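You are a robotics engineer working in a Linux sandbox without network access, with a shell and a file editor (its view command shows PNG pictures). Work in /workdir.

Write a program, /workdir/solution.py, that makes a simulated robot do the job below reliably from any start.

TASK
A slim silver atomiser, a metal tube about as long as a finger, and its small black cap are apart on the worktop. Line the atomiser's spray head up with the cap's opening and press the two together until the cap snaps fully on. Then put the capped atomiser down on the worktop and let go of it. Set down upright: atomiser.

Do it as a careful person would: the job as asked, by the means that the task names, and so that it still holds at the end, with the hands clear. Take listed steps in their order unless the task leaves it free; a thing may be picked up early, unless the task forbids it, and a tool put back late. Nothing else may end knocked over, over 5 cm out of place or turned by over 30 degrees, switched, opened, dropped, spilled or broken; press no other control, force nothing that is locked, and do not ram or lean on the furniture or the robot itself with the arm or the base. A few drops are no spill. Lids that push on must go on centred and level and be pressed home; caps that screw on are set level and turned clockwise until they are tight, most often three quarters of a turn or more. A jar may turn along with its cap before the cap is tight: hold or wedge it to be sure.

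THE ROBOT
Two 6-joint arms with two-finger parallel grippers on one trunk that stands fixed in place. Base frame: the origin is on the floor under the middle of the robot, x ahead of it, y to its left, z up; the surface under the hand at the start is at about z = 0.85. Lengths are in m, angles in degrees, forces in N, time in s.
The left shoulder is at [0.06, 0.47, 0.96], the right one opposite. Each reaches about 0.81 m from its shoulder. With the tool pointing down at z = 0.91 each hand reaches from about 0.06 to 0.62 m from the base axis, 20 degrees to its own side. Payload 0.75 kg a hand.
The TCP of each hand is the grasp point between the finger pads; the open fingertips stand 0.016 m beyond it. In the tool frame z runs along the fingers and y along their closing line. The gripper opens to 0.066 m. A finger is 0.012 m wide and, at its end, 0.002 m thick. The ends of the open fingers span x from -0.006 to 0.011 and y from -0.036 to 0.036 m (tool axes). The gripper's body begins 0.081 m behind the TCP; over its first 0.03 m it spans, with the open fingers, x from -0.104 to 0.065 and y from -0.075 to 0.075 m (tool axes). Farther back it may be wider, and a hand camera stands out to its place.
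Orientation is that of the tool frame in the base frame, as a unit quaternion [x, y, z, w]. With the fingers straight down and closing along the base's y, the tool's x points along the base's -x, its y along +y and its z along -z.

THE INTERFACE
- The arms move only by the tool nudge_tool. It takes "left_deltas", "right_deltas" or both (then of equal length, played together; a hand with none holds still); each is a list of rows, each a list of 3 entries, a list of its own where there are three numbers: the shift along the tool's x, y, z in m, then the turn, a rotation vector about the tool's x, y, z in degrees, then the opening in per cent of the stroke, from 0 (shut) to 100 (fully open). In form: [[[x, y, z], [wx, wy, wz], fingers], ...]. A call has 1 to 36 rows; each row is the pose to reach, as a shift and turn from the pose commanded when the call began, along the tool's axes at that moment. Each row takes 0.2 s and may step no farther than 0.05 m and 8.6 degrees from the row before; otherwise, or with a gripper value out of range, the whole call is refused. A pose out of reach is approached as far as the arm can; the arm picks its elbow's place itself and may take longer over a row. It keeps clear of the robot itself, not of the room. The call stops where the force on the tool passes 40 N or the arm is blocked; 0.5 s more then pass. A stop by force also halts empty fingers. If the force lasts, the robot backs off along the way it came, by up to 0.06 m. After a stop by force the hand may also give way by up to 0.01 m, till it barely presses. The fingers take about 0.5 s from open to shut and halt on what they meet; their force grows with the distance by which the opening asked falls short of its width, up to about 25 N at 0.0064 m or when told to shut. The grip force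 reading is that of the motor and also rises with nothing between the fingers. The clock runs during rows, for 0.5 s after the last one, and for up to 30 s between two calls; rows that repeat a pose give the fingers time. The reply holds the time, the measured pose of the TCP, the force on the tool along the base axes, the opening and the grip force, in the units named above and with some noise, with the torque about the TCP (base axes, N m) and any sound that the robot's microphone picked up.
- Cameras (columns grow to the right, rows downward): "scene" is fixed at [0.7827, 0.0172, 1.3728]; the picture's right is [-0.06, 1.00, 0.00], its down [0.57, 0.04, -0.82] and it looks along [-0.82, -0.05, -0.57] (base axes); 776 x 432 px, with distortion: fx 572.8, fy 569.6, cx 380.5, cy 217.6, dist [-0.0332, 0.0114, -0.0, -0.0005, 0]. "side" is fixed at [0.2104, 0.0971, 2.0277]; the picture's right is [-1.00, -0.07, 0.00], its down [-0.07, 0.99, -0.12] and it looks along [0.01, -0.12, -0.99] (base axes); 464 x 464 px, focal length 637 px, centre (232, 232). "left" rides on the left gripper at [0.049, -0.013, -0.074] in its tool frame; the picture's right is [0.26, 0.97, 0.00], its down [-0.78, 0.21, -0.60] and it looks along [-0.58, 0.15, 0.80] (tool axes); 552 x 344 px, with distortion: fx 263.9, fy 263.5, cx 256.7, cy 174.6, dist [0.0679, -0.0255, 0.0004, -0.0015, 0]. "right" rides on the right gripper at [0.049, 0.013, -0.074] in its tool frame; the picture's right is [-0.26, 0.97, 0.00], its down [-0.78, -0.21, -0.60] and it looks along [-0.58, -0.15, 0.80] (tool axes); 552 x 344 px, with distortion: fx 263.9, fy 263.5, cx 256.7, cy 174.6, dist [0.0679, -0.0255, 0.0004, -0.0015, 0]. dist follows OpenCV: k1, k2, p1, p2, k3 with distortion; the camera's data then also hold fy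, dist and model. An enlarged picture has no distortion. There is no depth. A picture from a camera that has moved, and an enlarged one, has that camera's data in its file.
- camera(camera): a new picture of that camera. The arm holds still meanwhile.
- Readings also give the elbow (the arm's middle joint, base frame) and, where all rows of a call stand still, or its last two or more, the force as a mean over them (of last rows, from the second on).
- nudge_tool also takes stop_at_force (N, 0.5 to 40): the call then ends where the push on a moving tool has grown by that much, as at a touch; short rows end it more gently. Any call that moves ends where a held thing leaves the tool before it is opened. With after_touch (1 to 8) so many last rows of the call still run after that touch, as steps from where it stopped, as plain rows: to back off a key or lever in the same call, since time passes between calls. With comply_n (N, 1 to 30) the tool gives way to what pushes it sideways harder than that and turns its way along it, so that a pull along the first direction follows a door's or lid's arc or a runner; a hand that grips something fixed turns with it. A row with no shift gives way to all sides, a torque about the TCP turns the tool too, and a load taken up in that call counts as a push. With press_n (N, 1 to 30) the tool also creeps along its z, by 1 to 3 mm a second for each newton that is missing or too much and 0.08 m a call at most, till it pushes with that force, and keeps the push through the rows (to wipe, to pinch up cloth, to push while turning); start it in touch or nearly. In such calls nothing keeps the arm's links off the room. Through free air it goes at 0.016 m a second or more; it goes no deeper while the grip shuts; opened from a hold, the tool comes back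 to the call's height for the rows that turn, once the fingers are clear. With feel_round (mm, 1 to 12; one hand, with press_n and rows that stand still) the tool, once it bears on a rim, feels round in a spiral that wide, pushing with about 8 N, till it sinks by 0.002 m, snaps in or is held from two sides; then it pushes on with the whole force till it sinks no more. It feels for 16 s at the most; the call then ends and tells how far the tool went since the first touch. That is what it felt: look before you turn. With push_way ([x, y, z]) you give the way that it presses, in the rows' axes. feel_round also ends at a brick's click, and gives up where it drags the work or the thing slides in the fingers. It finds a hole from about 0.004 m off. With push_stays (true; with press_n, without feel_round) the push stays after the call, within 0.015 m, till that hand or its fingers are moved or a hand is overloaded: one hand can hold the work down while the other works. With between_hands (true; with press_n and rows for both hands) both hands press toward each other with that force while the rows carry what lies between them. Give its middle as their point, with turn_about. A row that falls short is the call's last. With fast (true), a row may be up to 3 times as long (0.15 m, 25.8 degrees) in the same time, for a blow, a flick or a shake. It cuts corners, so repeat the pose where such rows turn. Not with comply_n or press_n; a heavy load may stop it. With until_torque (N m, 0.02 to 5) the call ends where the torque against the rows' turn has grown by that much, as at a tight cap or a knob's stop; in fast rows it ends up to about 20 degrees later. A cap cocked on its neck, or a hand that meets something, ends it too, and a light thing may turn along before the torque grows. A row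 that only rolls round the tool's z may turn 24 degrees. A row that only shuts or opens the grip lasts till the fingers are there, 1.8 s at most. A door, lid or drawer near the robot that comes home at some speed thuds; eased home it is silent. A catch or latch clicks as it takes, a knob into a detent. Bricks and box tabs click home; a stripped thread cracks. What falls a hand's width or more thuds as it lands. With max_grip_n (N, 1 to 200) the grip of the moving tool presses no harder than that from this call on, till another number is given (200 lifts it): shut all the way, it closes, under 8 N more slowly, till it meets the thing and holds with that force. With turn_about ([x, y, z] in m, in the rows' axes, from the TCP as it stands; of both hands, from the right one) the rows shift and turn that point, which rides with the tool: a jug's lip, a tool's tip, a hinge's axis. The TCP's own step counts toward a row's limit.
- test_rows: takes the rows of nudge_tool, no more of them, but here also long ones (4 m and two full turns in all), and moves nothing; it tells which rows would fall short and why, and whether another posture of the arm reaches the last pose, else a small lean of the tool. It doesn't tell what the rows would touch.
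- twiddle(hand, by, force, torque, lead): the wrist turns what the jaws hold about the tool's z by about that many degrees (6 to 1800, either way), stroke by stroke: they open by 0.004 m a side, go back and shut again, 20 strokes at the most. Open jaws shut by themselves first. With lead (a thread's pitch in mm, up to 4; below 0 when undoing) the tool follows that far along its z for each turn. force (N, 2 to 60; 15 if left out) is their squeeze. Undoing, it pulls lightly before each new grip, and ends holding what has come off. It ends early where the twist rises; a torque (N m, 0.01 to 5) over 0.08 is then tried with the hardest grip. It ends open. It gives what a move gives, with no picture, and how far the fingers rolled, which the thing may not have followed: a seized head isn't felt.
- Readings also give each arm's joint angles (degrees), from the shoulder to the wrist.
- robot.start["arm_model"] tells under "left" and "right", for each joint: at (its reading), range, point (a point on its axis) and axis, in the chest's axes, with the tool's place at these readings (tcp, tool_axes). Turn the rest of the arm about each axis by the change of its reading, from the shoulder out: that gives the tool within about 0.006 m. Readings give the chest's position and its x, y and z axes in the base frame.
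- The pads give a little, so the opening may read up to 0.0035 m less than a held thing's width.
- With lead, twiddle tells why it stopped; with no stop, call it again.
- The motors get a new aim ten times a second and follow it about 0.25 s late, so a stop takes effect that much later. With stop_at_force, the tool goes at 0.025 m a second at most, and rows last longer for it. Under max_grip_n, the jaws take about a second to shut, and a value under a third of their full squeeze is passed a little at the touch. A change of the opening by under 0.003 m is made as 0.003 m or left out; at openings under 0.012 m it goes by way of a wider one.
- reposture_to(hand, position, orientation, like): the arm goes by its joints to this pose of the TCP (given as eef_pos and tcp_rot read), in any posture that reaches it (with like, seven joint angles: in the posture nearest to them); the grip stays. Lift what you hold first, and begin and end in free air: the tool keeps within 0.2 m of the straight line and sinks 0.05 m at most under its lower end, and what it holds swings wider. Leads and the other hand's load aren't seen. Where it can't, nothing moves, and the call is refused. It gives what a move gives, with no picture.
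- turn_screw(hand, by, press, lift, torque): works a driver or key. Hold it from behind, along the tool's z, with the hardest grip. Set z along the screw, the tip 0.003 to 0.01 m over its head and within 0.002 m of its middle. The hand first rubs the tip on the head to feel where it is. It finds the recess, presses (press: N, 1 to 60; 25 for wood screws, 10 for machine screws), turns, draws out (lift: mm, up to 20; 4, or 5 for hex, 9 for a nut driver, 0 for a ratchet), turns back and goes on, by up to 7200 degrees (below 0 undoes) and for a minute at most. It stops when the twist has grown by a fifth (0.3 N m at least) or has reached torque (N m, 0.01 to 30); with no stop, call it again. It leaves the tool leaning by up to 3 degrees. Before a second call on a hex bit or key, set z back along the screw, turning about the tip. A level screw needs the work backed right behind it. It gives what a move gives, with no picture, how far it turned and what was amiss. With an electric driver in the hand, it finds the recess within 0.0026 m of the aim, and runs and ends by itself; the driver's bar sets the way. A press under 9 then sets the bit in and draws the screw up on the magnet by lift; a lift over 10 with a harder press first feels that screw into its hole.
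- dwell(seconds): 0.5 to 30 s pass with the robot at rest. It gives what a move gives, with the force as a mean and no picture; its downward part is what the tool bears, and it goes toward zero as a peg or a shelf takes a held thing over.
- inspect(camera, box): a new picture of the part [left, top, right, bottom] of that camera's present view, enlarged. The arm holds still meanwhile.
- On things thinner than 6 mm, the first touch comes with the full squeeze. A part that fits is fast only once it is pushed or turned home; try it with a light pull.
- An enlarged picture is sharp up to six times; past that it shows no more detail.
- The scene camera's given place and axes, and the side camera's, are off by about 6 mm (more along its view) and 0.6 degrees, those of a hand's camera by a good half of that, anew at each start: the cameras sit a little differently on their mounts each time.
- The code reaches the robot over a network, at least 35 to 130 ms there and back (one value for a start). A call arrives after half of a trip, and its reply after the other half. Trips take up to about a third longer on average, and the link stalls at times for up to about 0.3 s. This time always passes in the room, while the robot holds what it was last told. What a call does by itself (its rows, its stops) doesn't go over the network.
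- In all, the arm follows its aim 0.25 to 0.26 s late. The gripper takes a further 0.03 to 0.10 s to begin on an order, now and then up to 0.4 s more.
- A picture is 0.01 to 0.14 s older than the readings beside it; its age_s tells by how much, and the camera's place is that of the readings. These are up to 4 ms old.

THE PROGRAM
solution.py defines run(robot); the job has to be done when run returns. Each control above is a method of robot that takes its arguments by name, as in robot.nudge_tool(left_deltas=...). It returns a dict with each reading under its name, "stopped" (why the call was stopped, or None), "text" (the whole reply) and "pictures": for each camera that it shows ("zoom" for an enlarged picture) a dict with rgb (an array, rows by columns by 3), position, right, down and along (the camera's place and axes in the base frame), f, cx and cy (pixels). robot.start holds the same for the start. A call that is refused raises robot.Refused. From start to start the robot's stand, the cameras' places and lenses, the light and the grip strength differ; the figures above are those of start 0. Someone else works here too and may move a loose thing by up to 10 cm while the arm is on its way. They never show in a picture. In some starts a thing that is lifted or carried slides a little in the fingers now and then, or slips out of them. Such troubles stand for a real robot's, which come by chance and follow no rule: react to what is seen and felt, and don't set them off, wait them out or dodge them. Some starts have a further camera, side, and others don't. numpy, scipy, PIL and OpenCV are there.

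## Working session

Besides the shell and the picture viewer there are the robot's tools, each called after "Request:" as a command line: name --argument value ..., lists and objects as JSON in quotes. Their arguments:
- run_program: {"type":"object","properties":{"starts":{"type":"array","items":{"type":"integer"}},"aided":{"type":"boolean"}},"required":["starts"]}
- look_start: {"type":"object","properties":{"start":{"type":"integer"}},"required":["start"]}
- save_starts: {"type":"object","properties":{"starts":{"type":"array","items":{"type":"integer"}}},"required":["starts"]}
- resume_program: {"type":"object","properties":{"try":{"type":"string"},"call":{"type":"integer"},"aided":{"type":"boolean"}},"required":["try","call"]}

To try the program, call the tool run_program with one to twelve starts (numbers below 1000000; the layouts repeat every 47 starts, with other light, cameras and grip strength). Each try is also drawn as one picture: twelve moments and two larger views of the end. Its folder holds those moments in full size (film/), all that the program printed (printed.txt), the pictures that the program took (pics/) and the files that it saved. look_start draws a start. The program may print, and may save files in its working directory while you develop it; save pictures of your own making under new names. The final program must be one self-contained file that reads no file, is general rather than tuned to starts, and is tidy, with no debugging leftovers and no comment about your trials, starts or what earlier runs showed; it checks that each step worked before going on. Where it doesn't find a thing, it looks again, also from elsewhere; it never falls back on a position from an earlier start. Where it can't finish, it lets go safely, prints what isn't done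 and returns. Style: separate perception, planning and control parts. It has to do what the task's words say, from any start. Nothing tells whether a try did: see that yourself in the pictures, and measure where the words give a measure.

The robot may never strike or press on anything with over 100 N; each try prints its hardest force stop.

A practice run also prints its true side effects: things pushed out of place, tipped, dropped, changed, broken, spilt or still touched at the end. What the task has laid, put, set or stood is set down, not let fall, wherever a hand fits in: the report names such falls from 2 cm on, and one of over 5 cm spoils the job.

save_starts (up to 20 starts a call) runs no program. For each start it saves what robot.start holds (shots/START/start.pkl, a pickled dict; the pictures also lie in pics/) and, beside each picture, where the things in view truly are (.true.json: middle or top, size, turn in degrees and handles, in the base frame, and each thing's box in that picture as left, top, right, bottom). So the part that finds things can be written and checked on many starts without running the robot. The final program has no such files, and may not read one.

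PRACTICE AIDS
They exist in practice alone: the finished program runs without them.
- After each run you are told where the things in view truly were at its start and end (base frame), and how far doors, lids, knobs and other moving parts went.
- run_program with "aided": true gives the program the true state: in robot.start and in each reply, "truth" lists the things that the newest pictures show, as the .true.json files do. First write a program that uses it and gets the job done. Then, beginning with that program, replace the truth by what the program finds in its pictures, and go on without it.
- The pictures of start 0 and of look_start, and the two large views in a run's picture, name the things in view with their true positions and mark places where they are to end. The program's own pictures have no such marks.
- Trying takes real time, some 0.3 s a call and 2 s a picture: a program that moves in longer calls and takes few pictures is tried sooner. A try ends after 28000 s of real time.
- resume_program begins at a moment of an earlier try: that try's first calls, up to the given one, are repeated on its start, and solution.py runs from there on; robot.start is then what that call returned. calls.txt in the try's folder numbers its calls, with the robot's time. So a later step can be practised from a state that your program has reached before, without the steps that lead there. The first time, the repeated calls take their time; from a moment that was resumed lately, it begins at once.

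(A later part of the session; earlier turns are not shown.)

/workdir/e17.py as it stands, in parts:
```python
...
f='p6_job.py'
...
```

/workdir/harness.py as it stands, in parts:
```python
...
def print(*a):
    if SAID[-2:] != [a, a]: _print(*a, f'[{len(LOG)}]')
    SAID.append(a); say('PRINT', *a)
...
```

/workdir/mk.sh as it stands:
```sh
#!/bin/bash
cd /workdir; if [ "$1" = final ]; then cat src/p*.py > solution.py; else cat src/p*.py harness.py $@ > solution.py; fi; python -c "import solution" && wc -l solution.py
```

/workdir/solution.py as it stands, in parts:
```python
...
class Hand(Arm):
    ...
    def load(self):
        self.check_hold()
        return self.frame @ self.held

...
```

Request:
run_program --starts '[2001,3417,5230,7788,10459,23561,48112,90773,150284,333335,612046,987657]'

```text
start 2001: the program ran to its end; ended at 174 s after 115 calls; force stops 0; side effects: none; picture: runs/036_start2001/film.png
truly, at the start (base frame, m): atomiser middle [0.367, -0.1, 0.858], turned -90.0 degrees; worktop top [0.63, -0.22, 0.85], turned -90.0 degrees; atomiser cap middle [0.4, 0.03, 0.862], turned -90.0 degrees; cereal bowl middle [0.61, 0.17, 0.884], turned -90.0 degrees; kitchen scale tare button middle [0.554, -0.305, 0.869], slid to -0.0 (shut 0.0, open 0.002); slice of bread middle [0.629, -0.03, 0.863]; side plate middle [0.63, -0.03, 0.86], turned -90.0 degrees; sponge middle [0.58, 0.33, 0.866]; top left drawer middle [0.492, 0.228, 0.689], slid to 0.0 (shut 0.0, open 0.4); kitchen scale middle [0.64, -0.25, 0.859], turned -90.0 degrees; tumbler middle [0.565, -0.44, 0.896], turned -90.0 degrees; dish brush middle [0.735, 0.19, 0.87], turned -87.0 degrees; top right drawer middle [0.492, -0.218, 0.689], slid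 to 0.0 (shut 0.0, open 0.4)
truly, at the end (base frame, m): atomiser middle [0.376, -0.111, 0.893], turned 173.0 degrees; worktop top [0.63, -0.22, 0.85], turned -90.0 degrees; atomiser cap middle [0.376, -0.111, 0.929], turned -99.0 degrees; sponge middle [0.58, 0.33, 0.866]; tumbler middle [0.565, -0.44, 0.896], turned -90.0 degrees; cereal bowl middle [0.61, 0.17, 0.884], turned -90.0 degrees; kitchen scale middle [0.64, -0.25, 0.859], turned -90.0 degrees; top right drawer middle [0.492, -0.218, 0.689], slid to 0.0 (shut 0.0, open 0.4); top left drawer middle [0.492, 0.228, 0.689], slid to 0.0 (shut 0.0, open 0.4)
truly, parts that move: kitchen scale tare button slides from 0 (shut) to 2 (open) mm: -0 at the start, -0 to -0 on the way, -0 at the end; top left drawer slides from 0 (shut) to 400 (open) mm: 0 at the start, 0 to 0 on the way, 0 at the end; top right drawer slides from 0 (shut) to 400 (open) mm: 0 at the start, 0 to 0 on the way, 0 at the end; middle right drawer slides from 0 (shut) to 400 (open) mm: 0 at the start, 0 to 0 on the way, 0 at the end
Starting over: the cap has moved.
The atomiser is capped and stands on the worktop.

start 3417: the program ran to its end; ended at 160 s after 110 calls; force stops 0; side effects: none; picture: runs/036_start3417/film.png
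truly, at the start (base frame, m): atomiser middle [0.367, -0.1, 0.858], turned -90.0 degrees; worktop top [0.63, -0.22, 0.85], turned -90.0 degrees; atomiser cap middle [0.4, 0.03, 0.862], turned -90.0 degrees; kitchen scale tare button middle [0.554, -0.305, 0.869], slid to -0.0 (shut 0.0, open 0.002); cereal bowl middle [0.61, 0.17, 0.884], turned -90.0 degrees; sponge middle [0.58, 0.33, 0.866]; slice of bread middle [0.629, -0.03, 0.863]; kitchen scale middle [0.64, -0.25, 0.859], turned -90.0 degrees; side plate middle [0.63, -0.03, 0.86], turned -90.0 degrees; top right drawer middle [0.492, -0.218, 0.689], slid to 0.0 (shut 0.0, open 0.4); tumbler middle [0.565, -0.44, 0.896], turned -90.0 degrees
truly, at the end (base frame, m): atomiser middle [0.374, -0.091, 0.893], turned -177.0 degrees; atomiser cap middle [0.374, -0.091, 0.929], turned -101.0 degrees; sponge middle [0.58, 0.33, 0.866]; tumbler middle [0.565, -0.44, 0.896], turned -90.0 degrees; cereal bowl middle [0.61, 0.17, 0.884], turned -90.0 degrees; kitchen scale middle [0.64, -0.25, 0.859], turned -90.0 degrees; top left drawer middle [0.492, 0.228, 0.689], slid to 0.0 (shut 0.0, open 0.4); top right drawer middle [0.492, -0.218, 0.689], slid to 0.0 (shut 0.0, open 0.4)
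truly, parts that move: kitchen scale tare button slides from 0 (shut) to 2 (open) mm: -0 at the start, -0 to -0 on the way, -0 at the end; top right drawer slides from 0 (shut) to 400 (open) mm: 0 at the start, 0 to 0 on the way, 0 at the end; top left drawer slides from 0 (shut) to 400 (open) mm: 0 at the start, 0 to 0 on the way, 0 at the end
The atomiser is capped and stands on the worktop.

start 5230: the program ran to its end; ended at 165 s after 116 calls; force stops 0; side effects: none; picture: runs/036_start5230/film.png
truly, at the start (base frame, m): atomiser middle [0.367, -0.05, 0.858], turned -90.0 degrees; worktop top [0.63, -0.17, 0.85], turned -90.0 degrees; atomiser cap middle [0.4, 0.08, 0.862], turned -90.0 degrees; kitchen scale tare button middle [0.554, -0.255, 0.869], slid to -0.0 (shut 0.0, open 0.002); cereal bowl middle [0.61, 0.22, 0.884], turned -90.0 degrees; sponge middle [0.58, 0.38, 0.866]; slice of bread middle [0.629, 0.02, 0.863]; side plate middle [0.63, 0.02, 0.86], turned -90.0 degrees; kitchen scale middle [0.64, -0.2, 0.859], turned -90.0 degrees; top right drawer middle [0.492, -0.168, 0.689], slid to 0.0 (shut 0.0, open 0.4)
truly, at the end (base frame, m): atomiser middle [0.376, -0.044, 0.893], turned -179.0 degrees; worktop top [0.63, -0.17, 0.85], turned -90.0 degrees; atomiser cap middle [0.376, -0.044, 0.929], turned -95.0 degrees; kitchen scale tare button middle [0.554, -0.255, 0.869], slid to -0.0 (shut 0.0, open 0.002); tumbler middle [0.565, -0.39, 0.896], turned -90.0 degrees; sponge middle [0.58, 0.38, 0.866]; cereal bowl middle [0.61, 0.22, 0.884], turned -90.0 degrees; kitchen scale middle [0.64, -0.2, 0.859], turned -90.0 degrees; top left drawer middle [0.492, 0.278, 0.689], slid to 0.0 (shut 0.0,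 open 0.4); top right drawer middle [0.492, -0.168, 0.689], slid to 0.0 (shut 0.0, open 0.4); mug middle [0.575, -0.56, 0.897], turned -110.0 degrees
truly, parts that move: kitchen scale tare button slides from 0 (shut) to 2 (open) mm: -0 at the start, -0 to -0 on the way, -0 at the end; top right drawer slides from 0 (shut) to 400 (open) mm: 0 at the start, 0 to 0 on the way, 0 at the end; top left drawer slides from 0 (shut) to 400 (open) mm: 0 at the start, 0 to 0 on the way, 0 at the end; toaster cancel button slides from 0 (shut) to 2 (open) mm: -0 at the start, -0 to -0 on the way, -0 at the end; middle right drawer slides from 0 (shut) to 400 (open) mm: 0 at the start, 0 to 0 on the way, 0 at the end
The atomiser is capped and stands on the worktop.

start 7788: the program ran to its end; ended at 197 s after 130 calls; force stops 0; side effects: none; picture: runs/036_start7788/film.png
truly, at the start (base frame, m): atomiser middle [0.367, -0.1, 0.858], turned -90.0 degrees; worktop top [0.63, -0.22, 0.85], turned -90.0 degrees; atomiser cap middle [0.4, 0.03, 0.862], turned -90.0 degrees; cereal bowl middle [0.61, 0.17, 0.884], turned -90.0 degrees; sponge middle [0.58, 0.33, 0.866]; slice of bread middle [0.629, -0.031, 0.863]; side plate middle [0.63, -0.03, 0.86], turned -90.0 degrees; kitchen scale tare button middle [0.554, -0.305, 0.869], slid to -0.0 (shut 0.0, open 0.002); kitchen scale middle [0.64, -0.25, 0.859], turned -90.0 degrees; dish brush middle [0.735, 0.19, 0.87], turned -87.0 degrees; tumbler middle [0.565, -0.44, 0.896], turned -90.0 degrees
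truly, at the end (base frame, m): atomiser middle [0.389, -0.089, 0.893], turned -157.0 degrees; atomiser cap middle [0.389, -0.089, 0.929], turned -100.0 degrees; kitchen scale tare button middle [0.554, -0.305, 0.869], slid to -0.0 (shut 0.0, open 0.002); tumbler middle [0.565, -0.44, 0.896], turned -90.0 degrees; cereal bowl middle [0.61, 0.17, 0.884], turned -90.0 degrees; kitchen scale middle [0.64, -0.25, 0.859], turned -90.0 degrees; top right drawer middle [0.492, -0.218, 0.689], slid to 0.0 (shut 0.0, open 0.4); top left drawer middle [0.492, 0.228, 0.689], slid to 0.0 (shut 0.0, open 0.4)
truly, parts that move: kitchen scale tare button slides from 0 (shut) to 2 (open) mm: -0 at the start, -0 to -0 on the way, -0 at the end; top right drawer slides from 0 (shut) to 400 (open) mm: 0 at the start, 0 to 0 on the way, 0 at the end; top left drawer slides from 0 (shut) to 400 (open) mm: 0 at the start, 0 to 0 on the way, 0 at the end
Starting over: the atomiser is no longer in front of the right hand.
The atomiser is capped and stands on the worktop.

start 10459: the program ran to its end; ended at 197 s after 134 calls; force stops 0; side effects: none; picture: runs/036_start10459/film.png
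truly, at the start (base frame, m): atomiser middle [0.417, 0.0, 0.858], turned -90.0 degrees; worktop top [0.68, -0.12, 0.85], turned -90.0 degrees; atomiser cap middle [0.45, 0.13, 0.862], turned -90.0 degrees; kitchen scale tare button middle [0.604, -0.205, 0.869], slid to -0.0 (shut 0.0, open 0.002); kitchen scale middle [0.69, -0.15, 0.859], turned -90.0 degrees; slice of bread middle [0.679, 0.07, 0.863]; side plate middle [0.68, 0.07, 0.86], turned -90.0 degrees; tumbler middle [0.615, -0.34, 0.896], turned -90.0 degrees; cereal bowl middle [0.66, 0.27, 0.884], turned -90.0 degrees
truly, at the end (base frame, m): atomiser middle [0.421, 0.003, 0.893], turned -157.0 degrees; worktop top [0.68, -0.12, 0.85], turned -90.0 degrees; atomiser cap middle [0.421, 0.003, 0.929], turned -105.0 degrees; kitchen scale tare button middle [0.604, -0.205, 0.869], slid to -0.0 (shut 0.0, open 0.002); tumbler middle [0.615, -0.34, 0.896], turned -90.0 degrees; cereal bowl middle [0.66, 0.27, 0.884], turned -90.0 degrees; sponge middle [0.63, 0.43, 0.866]; mug middle [0.625, -0.51, 0.897], turned -110.0 degrees
truly, parts that move: kitchen scale tare button slides from 0 (shut) to 2 (open) mm: -0 at the start, -0 to -0 on the way, -0 at the end; top left drawer slides from 0 (shut) to 400 (open) mm: 0 at the start, 0 to 0 on the way, 0 at the end; middle right drawer slides from 0 (shut) to 400 (open) mm: 0 at the start, 0 to 0 on the way, 0 at the end
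Starting over: the atomiser is not in the right hand.
The atomiser is capped and stands on the worktop.

start 23561: the program ran to its end; ended at 159 s after 107 calls; force stops 0; side effects: none; picture: runs/036_start23561/film.png
truly, at the start (base frame, m): atomiser middle [0.367, -0.1, 0.858], turned -90.0 degrees; worktop top [0.63, -0.22, 0.85], turned -90.0 degrees; atomiser cap middle [0.4, 0.03, 0.862], turned -90.0 degrees; kitchen scale tare button middle [0.554, -0.305, 0.869], slid to -0.0 (shut 0.0, open 0.002); cereal bowl middle [0.61, 0.17, 0.884], turned -90.0 degrees; slice of bread middle [0.629, -0.03, 0.863]; side plate middle [0.63, -0.03, 0.86], turned -90.0 degrees
truly, at the end (base frame, m): atomiser middle [0.363, -0.102, 0.893], turned 177.0 degrees; worktop top [0.63, -0.22, 0.85], turned -90.0 degrees; atomiser cap middle [0.363, -0.102, 0.929], turned -100.0 degrees; kitchen scale tare button middle [0.554, -0.305, 0.869], slid to -0.0 (shut 0.0, open 0.002); tumbler middle [0.565, -0.44, 0.896], turned -90.0 degrees; cereal bowl middle [0.61, 0.17, 0.884], turned -90.0 degrees; kitchen scale middle [0.64, -0.25, 0.859], turned -90.0 degrees; top left drawer middle [0.492, 0.228, 0.689], slid to 0.0 (shut 0.0, open 0.4); top right drawer middle [0.492, -0.218, 0.689], slid to 0.0 (shut 0.0, open 0.4)
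truly, parts that move: kitchen scale tare button slides from 0 (shut) to 2 (open) mm: -0 at the start, -0 to -0 on the way, -0 at the end; top left drawer slides from 0 (shut) to 400 (open) mm: 0 at the start, 0 to 0 on the way, 0 at the end; top right drawer slides from 0 (shut) to 400 (open) mm: 0 at the start, 0 to 0 on the way, 0 at the end; toaster cancel button slides from 0 (shut) to 2 (open) mm: -0 at the start, -0 to -0 on the way, -0 at the end
The atomiser is capped and stands on the worktop.

start 48112: the program ran to its end; ended at 249 s after 163 calls; force stops 0; side effects: none; picture: runs/036_start48112/film.png
truly, at the start (base frame, m): atomiser middle [0.417, 0.0, 0.858], turned -90.0 degrees; worktop top [0.68, -0.12, 0.85], turned -90.0 degrees; atomiser cap middle [0.45, 0.13, 0.862], turned -90.0 degrees; kitchen scale tare button middle [0.604, -0.205, 0.869], slid to -0.0 (shut 0.0, open 0.002); cereal bowl middle [0.66, 0.27, 0.884], turned -90.0 degrees; slice of bread middle [0.679, 0.07, 0.863]; side plate middle [0.68, 0.07, 0.86], turned -90.0 degrees
truly, at the end (base frame, m): atomiser middle [0.419, -0.003, 0.893], turned -141.0 degrees; worktop top [0.68, -0.12, 0.85], turned -90.0 degrees; atomiser cap middle [0.419, -0.003, 0.929], turned -104.0 degrees; kitchen scale tare button middle [0.604, -0.205, 0.869], slid to -0.0 (shut 0.0, open 0.002); tumbler middle [0.615, -0.34, 0.896], turned -90.0 degrees; cereal bowl middle [0.66, 0.27, 0.884], turned -90.0 degrees; sponge middle [0.63, 0.43, 0.866]; mug middle [0.625, -0.51, 0.897], turned -110.0 degrees
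truly, parts that move: kitchen scale tare button slides from 0 (shut) to 2 (open) mm: -0 at the start, -0 to -0 on the way, -0 at the end; top left drawer slides from 0 (shut) to 400 (open) mm: 0 at the start, 0 to 0 on the way, 0 at the end; top right drawer slides from 0 (shut) to 400 (open) mm: 0 at the start, 0 to 0 on the way, 0 at the end; toaster cancel button slides from 0 (shut) to 2 (open) mm: -0 at the start, -0 to -0 on the way, -0 at the end
Starting over: the atomiser is no longer in front of the right hand.
Starting over: the atomiser had to be laid anew.
The atomiser is capped and stands on the worktop.

start 90773: the program ran to its end; ended at 182 s after 116 calls; force stops 0; side effects: none; picture: runs/036_start90773/film.png
truly, at the start (base frame, m): atomiser middle [0.417, -0.05, 0.858], turned -90.0 degrees; worktop top [0.68, -0.17, 0.85], turned -90.0 degrees; atomiser cap middle [0.45, 0.08, 0.862], turned -90.0 degrees; kitchen scale tare button middle [0.604, -0.255, 0.869], slid to -0.0 (shut 0.0, open 0.002); top right drawer middle [0.542, -0.168, 0.689], slid to 0.0 (shut 0.0, open 0.4); kitchen scale middle [0.69, -0.2, 0.859], turned -90.0 degrees; slice of bread middle [0.679, 0.02, 0.863]; side plate middle [0.68, 0.02, 0.86], turned -90.0 degrees; tumbler middle [0.615, -0.39, 0.896], turned -90.0 degrees; cereal bowl middle [0.66, 0.22, 0.884], turned -90.0 degrees
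truly, at the end (base frame, m): atomiser middle [0.427, -0.044, 0.893], turned 174.0 degrees; worktop top [0.68, -0.17, 0.85], turned -90.0 degrees; atomiser cap middle [0.427, -0.044, 0.929], turned -113.0 degrees; kitchen scale tare button middle [0.604, -0.255, 0.869], slid to -0.0 (shut 0.0, open 0.002); tumbler middle [0.615, -0.39, 0.896], turned -90.0 degrees; sponge middle [0.63, 0.38, 0.866]; cereal bowl middle [0.66, 0.22, 0.884], turned -90.0 degrees
truly, parts that move: kitchen scale tare button slides from 0 (shut) to 2 (open) mm: -0 at the start, -0 to -0 on the way, -0 at the end; top right drawer slides from 0 (shut) to 400 (open) mm: 0 at the start, 0 to 0 on the way, 0 at the end; top left drawer slides from 0 (shut) to 400 (open) mm: 0 at the start, 0 to 0 on the way, 0 at the end
Starting over: the atomiser is no longer in front of the right hand.
The atomiser is capped and stands on the worktop.

start 150284: the program ran to its end; ended at 149 s after 103 calls; force stops 0; side effects: none; picture: runs/036_start150284/film.png
truly, at the start (base frame, m): atomiser middle [0.417, 0.0, 0.858], turned -90.0 degrees; worktop top [0.68, -0.12, 0.85], turned -90.0 degrees; atomiser cap middle [0.45, 0.13, 0.862], turned -90.0 degrees; kitchen scale tare button middle [0.604, -0.205, 0.869], slid to -0.0 (shut 0.0, open 0.002); cereal bowl middle [0.66, 0.27, 0.884], turned -90.0 degrees
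truly, at the end (base frame, m): atomiser middle [0.395, 0.006, 0.893], turned -167.0 degrees; worktop top [0.68, -0.12, 0.85], turned -90.0 degrees; atomiser cap middle [0.395, 0.006, 0.929], turned -105.0 degrees; kitchen scale tare button middle [0.604, -0.205, 0.869], slid to -0.0 (shut 0.0, open 0.002); tumbler middle [0.615, -0.34, 0.896], turned -90.0 degrees; cereal bowl middle [0.66, 0.27, 0.884], turned -90.0 degrees; mug middle [0.625, -0.51, 0.897], turned -110.0 degrees
truly, parts that move: kitchen scale tare button slides from 0 (shut) to 2 (open) mm: -0 at the start, -0 to -0 on the way, -0 at the end; top right drawer slides from 0 (shut) to 400 (open) mm: 0 at the start, 0 to 0 on the way, 0 at the end; top left drawer slides from 0 (shut) to 400 (open) mm: 0 at the start, 0 to 0 on the way, 0 at the end; middle right drawer slides from 0 (shut) to 400 (open) mm: 0 at the start, 0 to 0 on the way, 0 at the end
The atomiser is capped and stands on the worktop.

start 333335: the program ran to its end; ended at 160 s after 110 calls; force stops 0; side effects: none; picture: runs/036_start333335/film.png
truly, at the start (base frame, m): atomiser middle [0.417, -0.05, 0.858], turned -90.0 degrees; worktop top [0.68, -0.17, 0.85], turned -90.0 degrees; atomiser cap middle [0.45, 0.08, 0.862], turned -90.0 degrees; cereal bowl middle [0.66, 0.22, 0.884], turned -90.0 degrees; sponge middle [0.63, 0.38, 0.866]; top left drawer middle [0.542, 0.278, 0.689], slid to 0.0 (shut 0.0, open 0.4); slice of bread middle [0.679, 0.02, 0.863]; side plate middle [0.68, 0.02, 0.86], turned -90.0 degrees; kitchen scale tare button middle [0.604, -0.255, 0.869], slid to -0.0 (shut 0.0, open 0.002); dish brush middle [0.785, 0.24, 0.87], turned -87.0 degrees
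truly, at the end (base frame, m): atomiser middle [0.429, -0.044, 0.893], turned -167.0 degrees; worktop top [0.68, -0.17, 0.85], turned -90.0 degrees; atomiser cap middle [0.429, -0.044, 0.929], turned -100.0 degrees; kitchen scale tare button middle [0.604, -0.255, 0.869], slid to -0.0 (shut 0.0, open 0.002); tumbler middle [0.615, -0.39, 0.896], turned -90.0 degrees; sponge middle [0.63, 0.38, 0.866]; cereal bowl middle [0.66, 0.22, 0.884], turned -90.0 degrees
truly, parts that move: top left drawer slides from 0 (shut) to 400 (open) mm: 0 at the start, 0 to 0 on the way, 0 at the end; kitchen scale tare button slides from 0 (shut) to 2 (open) mm: -0 at the start, -0 to -0 on the way, -0 at the end; top right drawer slides from 0 (shut) to 400 (open) mm: 0 at the start, 0 to 0 on the way, 0 at the end; middle right drawer slides from 0 (shut) to 400 (open) mm: 0 at the start, 0 to 0 on the way, 0 at the end
The atomiser is capped and stands on the worktop.

start 612046: the program ran to its end; ended at 173 s after 121 calls; force stops 0; side effects: none; picture: runs/036_start612046/film.png
truly, at the start (base frame, m): atomiser middle [0.417, 0.0, 0.858], turned -90.0 degrees; worktop top [0.68, -0.12, 0.85], turned -90.0 degrees; atomiser cap middle [0.45, 0.13, 0.862], turned -90.0 degrees; cereal bowl middle [0.66, 0.27, 0.884], turned -90.0 degrees; sponge middle [0.63, 0.43, 0.866]; top left drawer middle [0.542, 0.328, 0.689], slid to 0.0 (shut 0.0, open 0.4); slice of bread middle [0.679, 0.069, 0.863]; side plate middle [0.68, 0.07, 0.86], turned -90.0 degrees; kitchen scale tare button middle [0.604, -0.205, 0.869], slid to -0.0 (shut 0.0, open 0.002); dish brush middle [0.785, 0.29, 0.87], turned -87.0 degrees
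truly, at the end (base frame, m): atomiser middle [0.427, 0.025, 0.893], turned -169.0 degrees; worktop top [0.68, -0.12, 0.85], turned -90.0 degrees; atomiser cap middle [0.427, 0.025, 0.929], turned -104.0 degrees; kitchen scale tare button middle [0.604, -0.205, 0.869], slid to -0.0 (shut 0.0, open 0.002); tumbler middle [0.615, -0.34, 0.896], turned -90.0 degrees; cereal bowl middle [0.66, 0.27, 0.884], turned -90.0 degrees; sponge middle [0.63, 0.43, 0.866]
truly, parts that move: top left drawer slides from 0 (shut) to 400 (open) mm: 0 at the start, 0 to 0 on the way, 0 at the end; kitchen scale tare button slides from 0 (shut) to 2 (open) mm: -0 at the start, -0 to -0 on the way, -0 at the end; top right drawer slides from 0 (shut) to 400 (open) mm: 0 at the start, 0 to 0 on the way, 0 at the end; middle right drawer slides from 0 (shut) to 400 (open) mm: 0 at the start, 0 to 0 on the way, 0 at the end; toaster cancel button slides from 0 (shut) to 2 (open) mm: -0 at the start, -0 to -0 on the way, -0 at the end
The atomiser is capped and stands on the worktop.

start 987657: the program ran to its end; ended at 144 s after 99 calls; force stops 0; side effects: none; picture: runs/036_start987657/film.png
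truly, at the start (base frame, m): atomiser middle [0.367, -0.1, 0.858], turned -90.0 degrees; worktop top [0.63, -0.22, 0.85], turned -90.0 degrees; atomiser cap middle [0.4, 0.03, 0.862], turned -90.0 degrees; kitchen scale tare button middle [0.554, -0.305, 0.869], slid to -0.0 (shut 0.0, open 0.002); kitchen scale middle [0.64, -0.25, 0.859], turned -90.0 degrees; tumbler middle [0.565, -0.44, 0.896], turned -90.0 degrees; slice of bread middle [0.629, -0.03, 0.863]; side plate middle [0.63, -0.03, 0.86], turned -90.0 degrees; top right drawer middle [0.492, -0.218, 0.689], slid to 0.0 (shut 0.0, open 0.4); cereal bowl middle [0.61, 0.17, 0.884], turned -90.0 degrees; toaster cancel button middle [0.675, -0.44, 0.888], slid to -0.0 (shut 0.0, open 0.002)
truly, at the end (base frame, m): atomiser middle [0.362, -0.105, 0.893], turned -170.0 degrees; atomiser cap middle [0.362, -0.105, 0.929], turned -95.0 degrees; kitchen scale tare button middle [0.554, -0.305, 0.869], slid to -0.0 (shut 0.0, open 0.002); sponge middle [0.58, 0.33, 0.866]; tumbler middle [0.565, -0.44, 0.896], turned -90.0 degrees; cereal bowl middle [0.61, 0.17, 0.884], turned -90.0 degrees; kitchen scale middle [0.64, -0.25, 0.859], turned -90.0 degrees; top right drawer middle [0.492, -0.218, 0.689], slid to 0.0 (shut 0.0, open 0.4); top left drawer middle [0.492, 0.228, 0.689], slid to 0.0 (shut 0.0, open 0.4)
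truly, parts that move: kitchen scale tare button slides from 0 (shut) to 2 (open) mm: -0 at the start, -0 to -0 on the way, -0 at the end; top right drawer slides from 0 (shut) to 400 (open) mm: 0 at the start, 0 to 0 on the way, 0 at the end; toaster cancel button slides from 0 (shut) to 2 (open) mm: -0 at the start, -0 to -0 on the way, -0 at the end; top left drawer slides from 0 (shut) to 400 (open) mm: 0 at the start, 0 to 0 on the way, 0 at the end; middle right drawer slides from 0 (shut) to 400 (open) mm: 0 at the start, 0 to 0 on the way, 0 at the end
The atomiser is capped and stands on the worktop.
```

```bash
cd /workdir && sed -n 8,30p runs/036_start10459/calls.txt | cut -c1-60 | tr '\n' ';'; echo; ls runs/036_start10459/pics/*.png | head -16 | xargs -n1 basename | tr '\n' ' '; echo; ls runs/036_start2001/pics/*.png | head -20 | xargs -n1 basename | tr '\n' ' '; python - <<'EOF'
import cv2,glob,numpy as np
def th(f):
    im=cv2.resize(cv2.imread(f),(260,160),interpolation=cv2.INTER_AREA);cv2.putText(im,f.split('start')[1].replace('/pics/',' ')[:-4],(3,13),0,0.42,(255,0,255),1,cv2.LINE_AA);return im
a=[f for f in sorted(glob.glob('runs/036_start10459/pics/*.png')) if '/000_' not in f][4:14]
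b=[f for f in sorted(glob.glob('runs/036_start2001/pics/*.png')) if '/000_' not in f]
ims=[th(f) for f in a+[b[3]]+b[11:15]]
cv2.imwrite('m.png',np.vstack([np.hstack(ims[i:i+5]) for i in range(0,15,5)]))
EOF
```

```text
8 19.6 s camera;9 19.7 s inspect;10 24.0 s nudge_tool;11 24.1 s inspect;12 25.4 s nudge_tool;13 26.6 s nudge_tool;14 27.7 s nudge_tool;15 28.9 s nudge_tool;16 30.3 s nudge_tool;17 31.5 s nudge_tool;18 32.6 s nudge_tool;19 33.8 s nudge_tool;20 35.0 s nudge_tool;21 36.2 s nudge_tool;22 37.1 s nudge_tool;23 38.3 s nudge_tool;24 39.5 s nudge_tool;25 40.6 s nudge_tool;26 41.8 s nudge_tool;27 41.9 s camera;28 43.5 s nudge_tool;29 45.9 s nudge_tool;30 47.4 s nudge_tool;
000_left.png 000_right.png 000_scene.png 000_side.png 001_scene.png 002_zoom.png 003_scene.png 004_zoom.png 010_right.png 011_zoom.png 014_zoom.png 033_right.png 041_scene.png 042_zoom.png 045_right.png 046_zoom.png 
000_left.png 000_right.png 000_scene.png 000_side.png 001_scene.png 002_zoom.png 003_scene.png 004_zoom.png 010_right.png 011_zoom.png 014_zoom.png 026_right.png 029_right.png 032_right.png 033_zoom.png 051_left.png 052_zoom.png 053_right.png 057_left.png 058_zoom.png 
```

View /workdir/m.png

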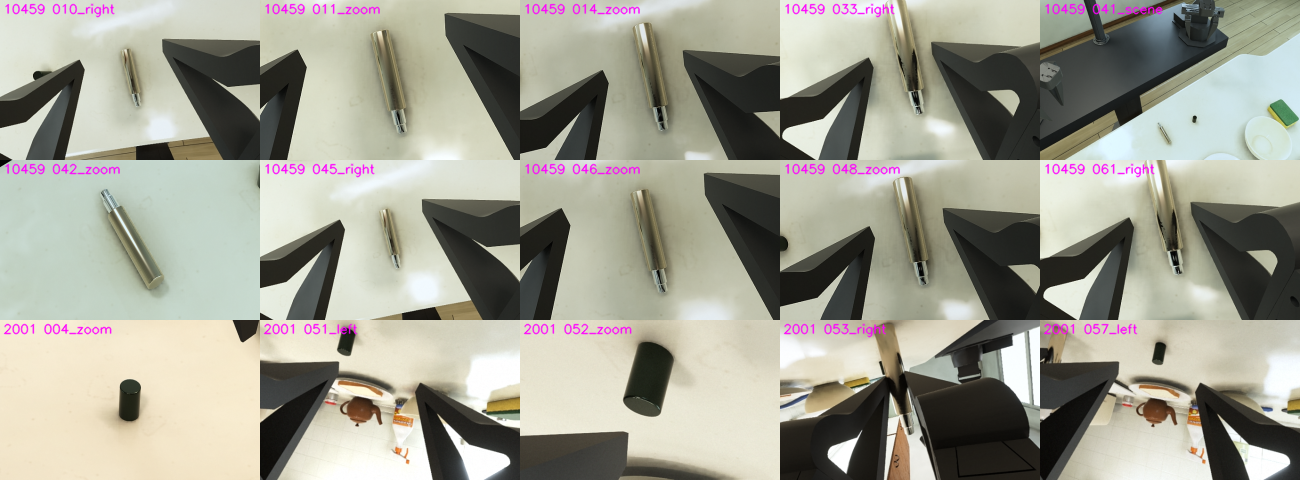

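```bash
cd /workdir && ls runs/036_start10459; python - <<'EOF'
import json
for n in ('033_right','061_right'):
    d=json.load(open(f'runs/036_start10459/pics/{n}.json'));print(n,d['position'],d['along'])
EOF
cat > probe2.py <<'EOF'
def run(robot):
    r = robot.start
    print(r['t'], r['right_eef_pos'], r['right_gripper_width'], r['right_ft_force'], r['stopped'])
EOF
cp probe2.py solution.py
```

```text
calls.txt
film
film.png
pics
printed.txt
solution.py
033_right [0.4287, -0.0174, 0.9518] [-0.1855, 0.1648, -0.9688]
061_right [0.4337, -0.0131, 0.9504] [-0.1565, 0.1754, -0.972]
```

Request:
resume_program --try "036_start10459" --call 29

```text
start 10459: the program ran to its end; ended at 46 s after 0 calls; force stops 0; side effects: none; picture: runs/037_start10459/film.png
truly, at the start (base frame, m): atomiser middle [0.417, 0.0, 0.858], turned -90.0 degrees; worktop top [0.68, -0.12, 0.85], turned -90.0 degrees; atomiser cap middle [0.45, 0.13, 0.862], turned -90.0 degrees; kitchen scale tare button middle [0.604, -0.205, 0.869], slid to -0.0 (shut 0.0, open 0.002); kitchen scale middle [0.69, -0.15, 0.859], turned -90.0 degrees; slice of bread middle [0.679, 0.07, 0.863]; side plate middle [0.68, 0.07, 0.86], turned -90.0 degrees; tumbler middle [0.615, -0.34, 0.896], turned -90.0 degrees; cereal bowl middle [0.66, 0.27, 0.884], turned -90.0 degrees
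truly, at the end (base frame, m): atomiser middle [0.425, 0.005, 0.858], turned -93.0 degrees; worktop top [0.68, -0.12, 0.85], turned -90.0 degrees; atomiser cap middle [0.45, 0.13, 0.862], turned -90.0 degrees; slice of bread middle [0.679, 0.07, 0.863]; side plate middle [0.68, 0.07, 0.86], turned -90.0 degrees; kitchen scale tare button middle [0.604, -0.205, 0.869], slid to -0.0 (shut 0.0, open 0.002); kitchen scale middle [0.69, -0.15, 0.859], turned -90.0 degrees; cereal bowl middle [0.66, 0.27, 0.884], turned -90.0 degrees; top left drawer middle [0.542, 0.328, 0.689], slid to 0.0 (shut 0.0, open 0.4); tea bag middle [0.822, 0.05, 0.854], turned -84.0 degrees; sponge middle [0.63, 0.43, 0.866]
truly, parts that move: kitchen scale tare button slides from 0 (shut) to 2 (open) mm: -0 at the start, -0 to -0 on the way, -0 at the end; top left drawer slides from 0 (shut) to 400 (open) mm: 0 at the start, 0 to 0 on the way, 0 at the end; middle right drawer slides from 0 (shut) to 400 (open) mm: 0 at the start, 0 to 0 on the way, 0 at the end
45.9 [0.4123, -0.0041, 0.8937] 0.0 [-3.1, -4.0, -1.2] stopped in row 5 (right hand): the held thing left the tool; the commanded pose is now the measured one
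```

Request:
resume_program --try "036_start10459" --call 21

```text
start 10459: the program ran to its end; ended at 36 s after 0 calls; force stops 0; side effects: none; picture: runs/038_start10459/film.png
truly, at the start (base frame, m): atomiser middle [0.417, 0.0, 0.858], turned -90.0 degrees; worktop top [0.68, -0.12, 0.85], turned -90.0 degrees; atomiser cap middle [0.45, 0.13, 0.862], turned -90.0 degrees; kitchen scale tare button middle [0.604, -0.205, 0.869], slid to -0.0 (shut 0.0, open 0.002); kitchen scale middle [0.69, -0.15, 0.859], turned -90.0 degrees; slice of bread middle [0.679, 0.07, 0.863]; side plate middle [0.68, 0.07, 0.86], turned -90.0 degrees; tumbler middle [0.615, -0.34, 0.896], turned -90.0 degrees; cereal bowl middle [0.66, 0.27, 0.884], turned -90.0 degrees
truly, at the end (base frame, m): atomiser middle [0.417, 0.0, 0.858], turned -90.0 degrees; worktop top [0.68, -0.12, 0.85], turned -90.0 degrees; atomiser cap middle [0.45, 0.13, 0.862], turned -90.0 degrees; slice of bread middle [0.679, 0.07, 0.863]; side plate middle [0.68, 0.07, 0.86], turned -90.0 degrees; kitchen scale tare button middle [0.604, -0.205, 0.869], slid to -0.0 (shut 0.0, open 0.002); kitchen scale middle [0.69, -0.15, 0.859], turned -90.0 degrees; cereal bowl middle [0.66, 0.27, 0.884], turned -90.0 degrees; top left drawer middle [0.542, 0.328, 0.689], slid to 0.0 (shut 0.0, open 0.4); tea bag middle [0.822, 0.05, 0.854], turned -84.0 degrees; sponge middle [0.63, 0.43, 0.866]; middle right drawer middle [0.529, -0.118, 0.464], slid to 0.0 (shut 0.0, open 0.4)
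truly, parts that move: kitchen scale tare button slides from 0 (shut) to 2 (open) mm: -0 at the start, -0 to -0 on the way, -0 at the end; top left drawer slides from 0 (shut) to 400 (open) mm: 0 at the start, 0 to 0 on the way, 0 at the end; middle right drawer slides from 0 (shut) to 400 (open) mm: 0 at the start, 0 to 0 on the way, 0 at the end
36.2 [0.4111, -0.0054, 0.8639] 0.0491 [1.1, 3.9, 13.3] None
```

Request:
resume_program --try "036_start10459" --call 22

```text
start 10459: the program ran to its end; ended at 37 s after 0 calls; force stops 0; side effects: none; picture: runs/039_start10459/film.png
truly, at the start (base frame, m): atomiser middle [0.417, 0.0, 0.858], turned -90.0 degrees; worktop top [0.68, -0.12, 0.85], turned -90.0 degrees; atomiser cap middle [0.45, 0.13, 0.862], turned -90.0 degrees; kitchen scale tare button middle [0.604, -0.205, 0.869], slid to -0.0 (shut 0.0, open 0.002); kitchen scale middle [0.69, -0.15, 0.859], turned -90.0 degrees; slice of bread middle [0.679, 0.07, 0.863]; side plate middle [0.68, 0.07, 0.86], turned -90.0 degrees; tumbler middle [0.615, -0.34, 0.896], turned -90.0 degrees; cereal bowl middle [0.66, 0.27, 0.884], turned -90.0 degrees
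truly, at the end (base frame, m): atomiser middle [0.417, 0.0, 0.858], turned -90.0 degrees; worktop top [0.68, -0.12, 0.85], turned -90.0 degrees; atomiser cap middle [0.45, 0.13, 0.862], turned -90.0 degrees; top right drawer middle [0.542, -0.118, 0.689], slid to 0.0 (shut 0.0, open 0.4); slice of bread middle [0.679, 0.07, 0.863]; side plate middle [0.68, 0.07, 0.86], turned -90.0 degrees; kitchen scale tare button middle [0.604, -0.205, 0.869], slid to -0.0 (shut 0.0, open 0.002); kitchen scale middle [0.69, -0.15, 0.859], turned -90.0 degrees; cereal bowl middle [0.66, 0.27, 0.884], turned -90.0 degrees; top left drawer middle [0.542, 0.328, 0.689], slid to 0.0 (shut 0.0, open 0.4); tumbler middle [0.615, -0.34, 0.896], turned -90.0 degrees; tea bag middle [0.822, 0.05, 0.854], turned -84.0 degrees; sponge middle [0.63, 0.43, 0.866]; middle right drawer middle [0.529, -0.118, 0.464], slid to 0.0 (shut 0.0, open 0.4)
truly, parts that move: kitchen scale tare button slides from 0 (shut) to 2 (open) mm: -0 at the start, -0 to -0 on the way, -0 at the end; top right drawer slides from 0 (shut) to 400 (open) mm: 0 at the start, 0 to 0 on the way, 0 at the end; top left drawer slides from 0 (shut) to 400 (open) mm: 0 at the start, 0 to 0 on the way, 0 at the end; middle right drawer slides from 0 (shut) to 400 (open) mm: 0 at the start, 0 to 0 on the way, 0 at the end
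37.1 [0.4106, -0.0062, 0.8657] 0.05 [-9.2, -14.4, -0.7] None
```

Request:
resume_program --try "036_start10459" --call 26

```text
start 10459: the program ran to its end; ended at 42 s after 0 calls; force stops 0; side effects: none; picture: runs/040_start10459/film.png
truly, at the start (base frame, m): atomiser middle [0.417, 0.0, 0.858], turned -90.0 degrees; worktop top [0.68, -0.12, 0.85], turned -90.0 degrees; atomiser cap middle [0.45, 0.13, 0.862], turned -90.0 degrees; kitchen scale tare button middle [0.604, -0.205, 0.869], slid to -0.0 (shut 0.0, open 0.002); kitchen scale middle [0.69, -0.15, 0.859], turned -90.0 degrees; slice of bread middle [0.679, 0.07, 0.863]; side plate middle [0.68, 0.07, 0.86], turned -90.0 degrees; tumbler middle [0.615, -0.34, 0.896], turned -90.0 degrees; cereal bowl middle [0.66, 0.27, 0.884], turned -90.0 degrees
truly, at the end (base frame, m): atomiser middle [0.417, 0.0, 0.858], turned -90.0 degrees; worktop top [0.68, -0.12, 0.85], turned -90.0 degrees; atomiser cap middle [0.45, 0.13, 0.862], turned -90.0 degrees; top right drawer middle [0.542, -0.118, 0.689], slid to 0.0 (shut 0.0, open 0.4); slice of bread middle [0.679, 0.07, 0.863]; side plate middle [0.68, 0.07, 0.86], turned -90.0 degrees; kitchen scale tare button middle [0.604, -0.205, 0.869], slid to -0.0 (shut 0.0, open 0.002); kitchen scale middle [0.69, -0.15, 0.859], turned -90.0 degrees; cereal bowl middle [0.66, 0.27, 0.884], turned -90.0 degrees; top left drawer middle [0.542, 0.328, 0.689], slid to 0.0 (shut 0.0, open 0.4); tumbler middle [0.615, -0.34, 0.896], turned -90.0 degrees; tea bag middle [0.822, 0.05, 0.854], turned -84.0 degrees; sponge middle [0.63, 0.43, 0.866]; middle right drawer middle [0.529, -0.118, 0.464], slid to 0.0 (shut 0.0, open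 0.4)
truly, parts that move: kitchen scale tare button slides from 0 (shut) to 2 (open) mm: -0 at the start, -0 to -0 on the way, -0 at the end; top right drawer slides from 0 (shut) to 400 (open) mm: 0 at the start, 0 to 0 on the way, 0 at the end; top left drawer slides from 0 (shut) to 400 (open) mm: 0 at the start, 0 to 0 on the way, 0 at the end; middle right drawer slides from 0 (shut) to 400 (open) mm: 0 at the start, 0 to 0 on the way, 0 at the end
41.8 [0.4123, -0.0028, 0.8649] 0.05 [1.8, 2.5, 5.9] None
```

Request:
resume_program --try "036_start10459" --call 28

```text
start 10459: the program ran to its end; ended at 44 s after 0 calls; force stops 0; side effects: atomiser is still touched; picture: runs/041_start10459/film.png
truly, at the start (base frame, m): atomiser middle [0.417, 0.0, 0.858], turned -90.0 degrees; worktop top [0.68, -0.12, 0.85], turned -90.0 degrees; atomiser cap middle [0.45, 0.13, 0.862], turned -90.0 degrees; kitchen scale tare button middle [0.604, -0.205, 0.869], slid to -0.0 (shut 0.0, open 0.002); kitchen scale middle [0.69, -0.15, 0.859], turned -90.0 degrees; slice of bread middle [0.679, 0.07, 0.863]; side plate middle [0.68, 0.07, 0.86], turned -90.0 degrees; tumbler middle [0.615, -0.34, 0.896], turned -90.0 degrees; cereal bowl middle [0.66, 0.27, 0.884], turned -90.0 degrees
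truly, at the end (base frame, m): atomiser middle [0.417, 0.005, 0.858], turned -90.0 degrees; worktop top [0.68, -0.12, 0.85], turned -90.0 degrees; atomiser cap middle [0.45, 0.13, 0.862], turned -90.0 degrees; top right drawer middle [0.542, -0.118, 0.689], slid to 0.0 (shut 0.0, open 0.4); slice of bread middle [0.679, 0.07, 0.863]; side plate middle [0.68, 0.07, 0.86], turned -90.0 degrees; kitchen scale tare button middle [0.604, -0.205, 0.869], slid to -0.0 (shut 0.0, open 0.002); kitchen scale middle [0.69, -0.15, 0.859], turned -90.0 degrees; cereal bowl middle [0.66, 0.27, 0.884], turned -90.0 degrees; top left drawer middle [0.542, 0.328, 0.689], slid to 0.0 (shut 0.0, open 0.4); tumbler middle [0.615, -0.34, 0.896], turned -90.0 degrees; tea bag middle [0.822, 0.05, 0.854], turned -84.0 degrees; sponge middle [0.63, 0.43, 0.866]; middle right drawer middle [0.529, -0.118, 0.464], slid to 0.0 (shut 0.0, open 0.4)
truly, parts that move: kitchen scale tare button slides from 0 (shut) to 2 (open) mm: -0 at the start, -0 to -0 on the way, -0 at the end; top right drawer slides from 0 (shut) to 400 (open) mm: 0 at the start, 0 to 0 on the way, 0 at the end; top left drawer slides from 0 (shut) to 400 (open) mm: 0 at the start, 0 to 0 on the way, 0 at the end; middle right drawer slides from 0 (shut) to 400 (open) mm: 0 at the start, 0 to 0 on the way, 0 at the end
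43.5 [0.4122, -0.003, 0.8639] 0.0143 [-4.8, -8.6, 4.6] None
```

```bash
cd /workdir && ./mk.sh final && cmp solution.py runs/036_start10459/solution.py && cmp solution.py old/solution_final_a.py && echo identical && tail -4 solution.py
```

```text
1737 solution.py
identical


def run(robot):
    Job(robot).run()
```

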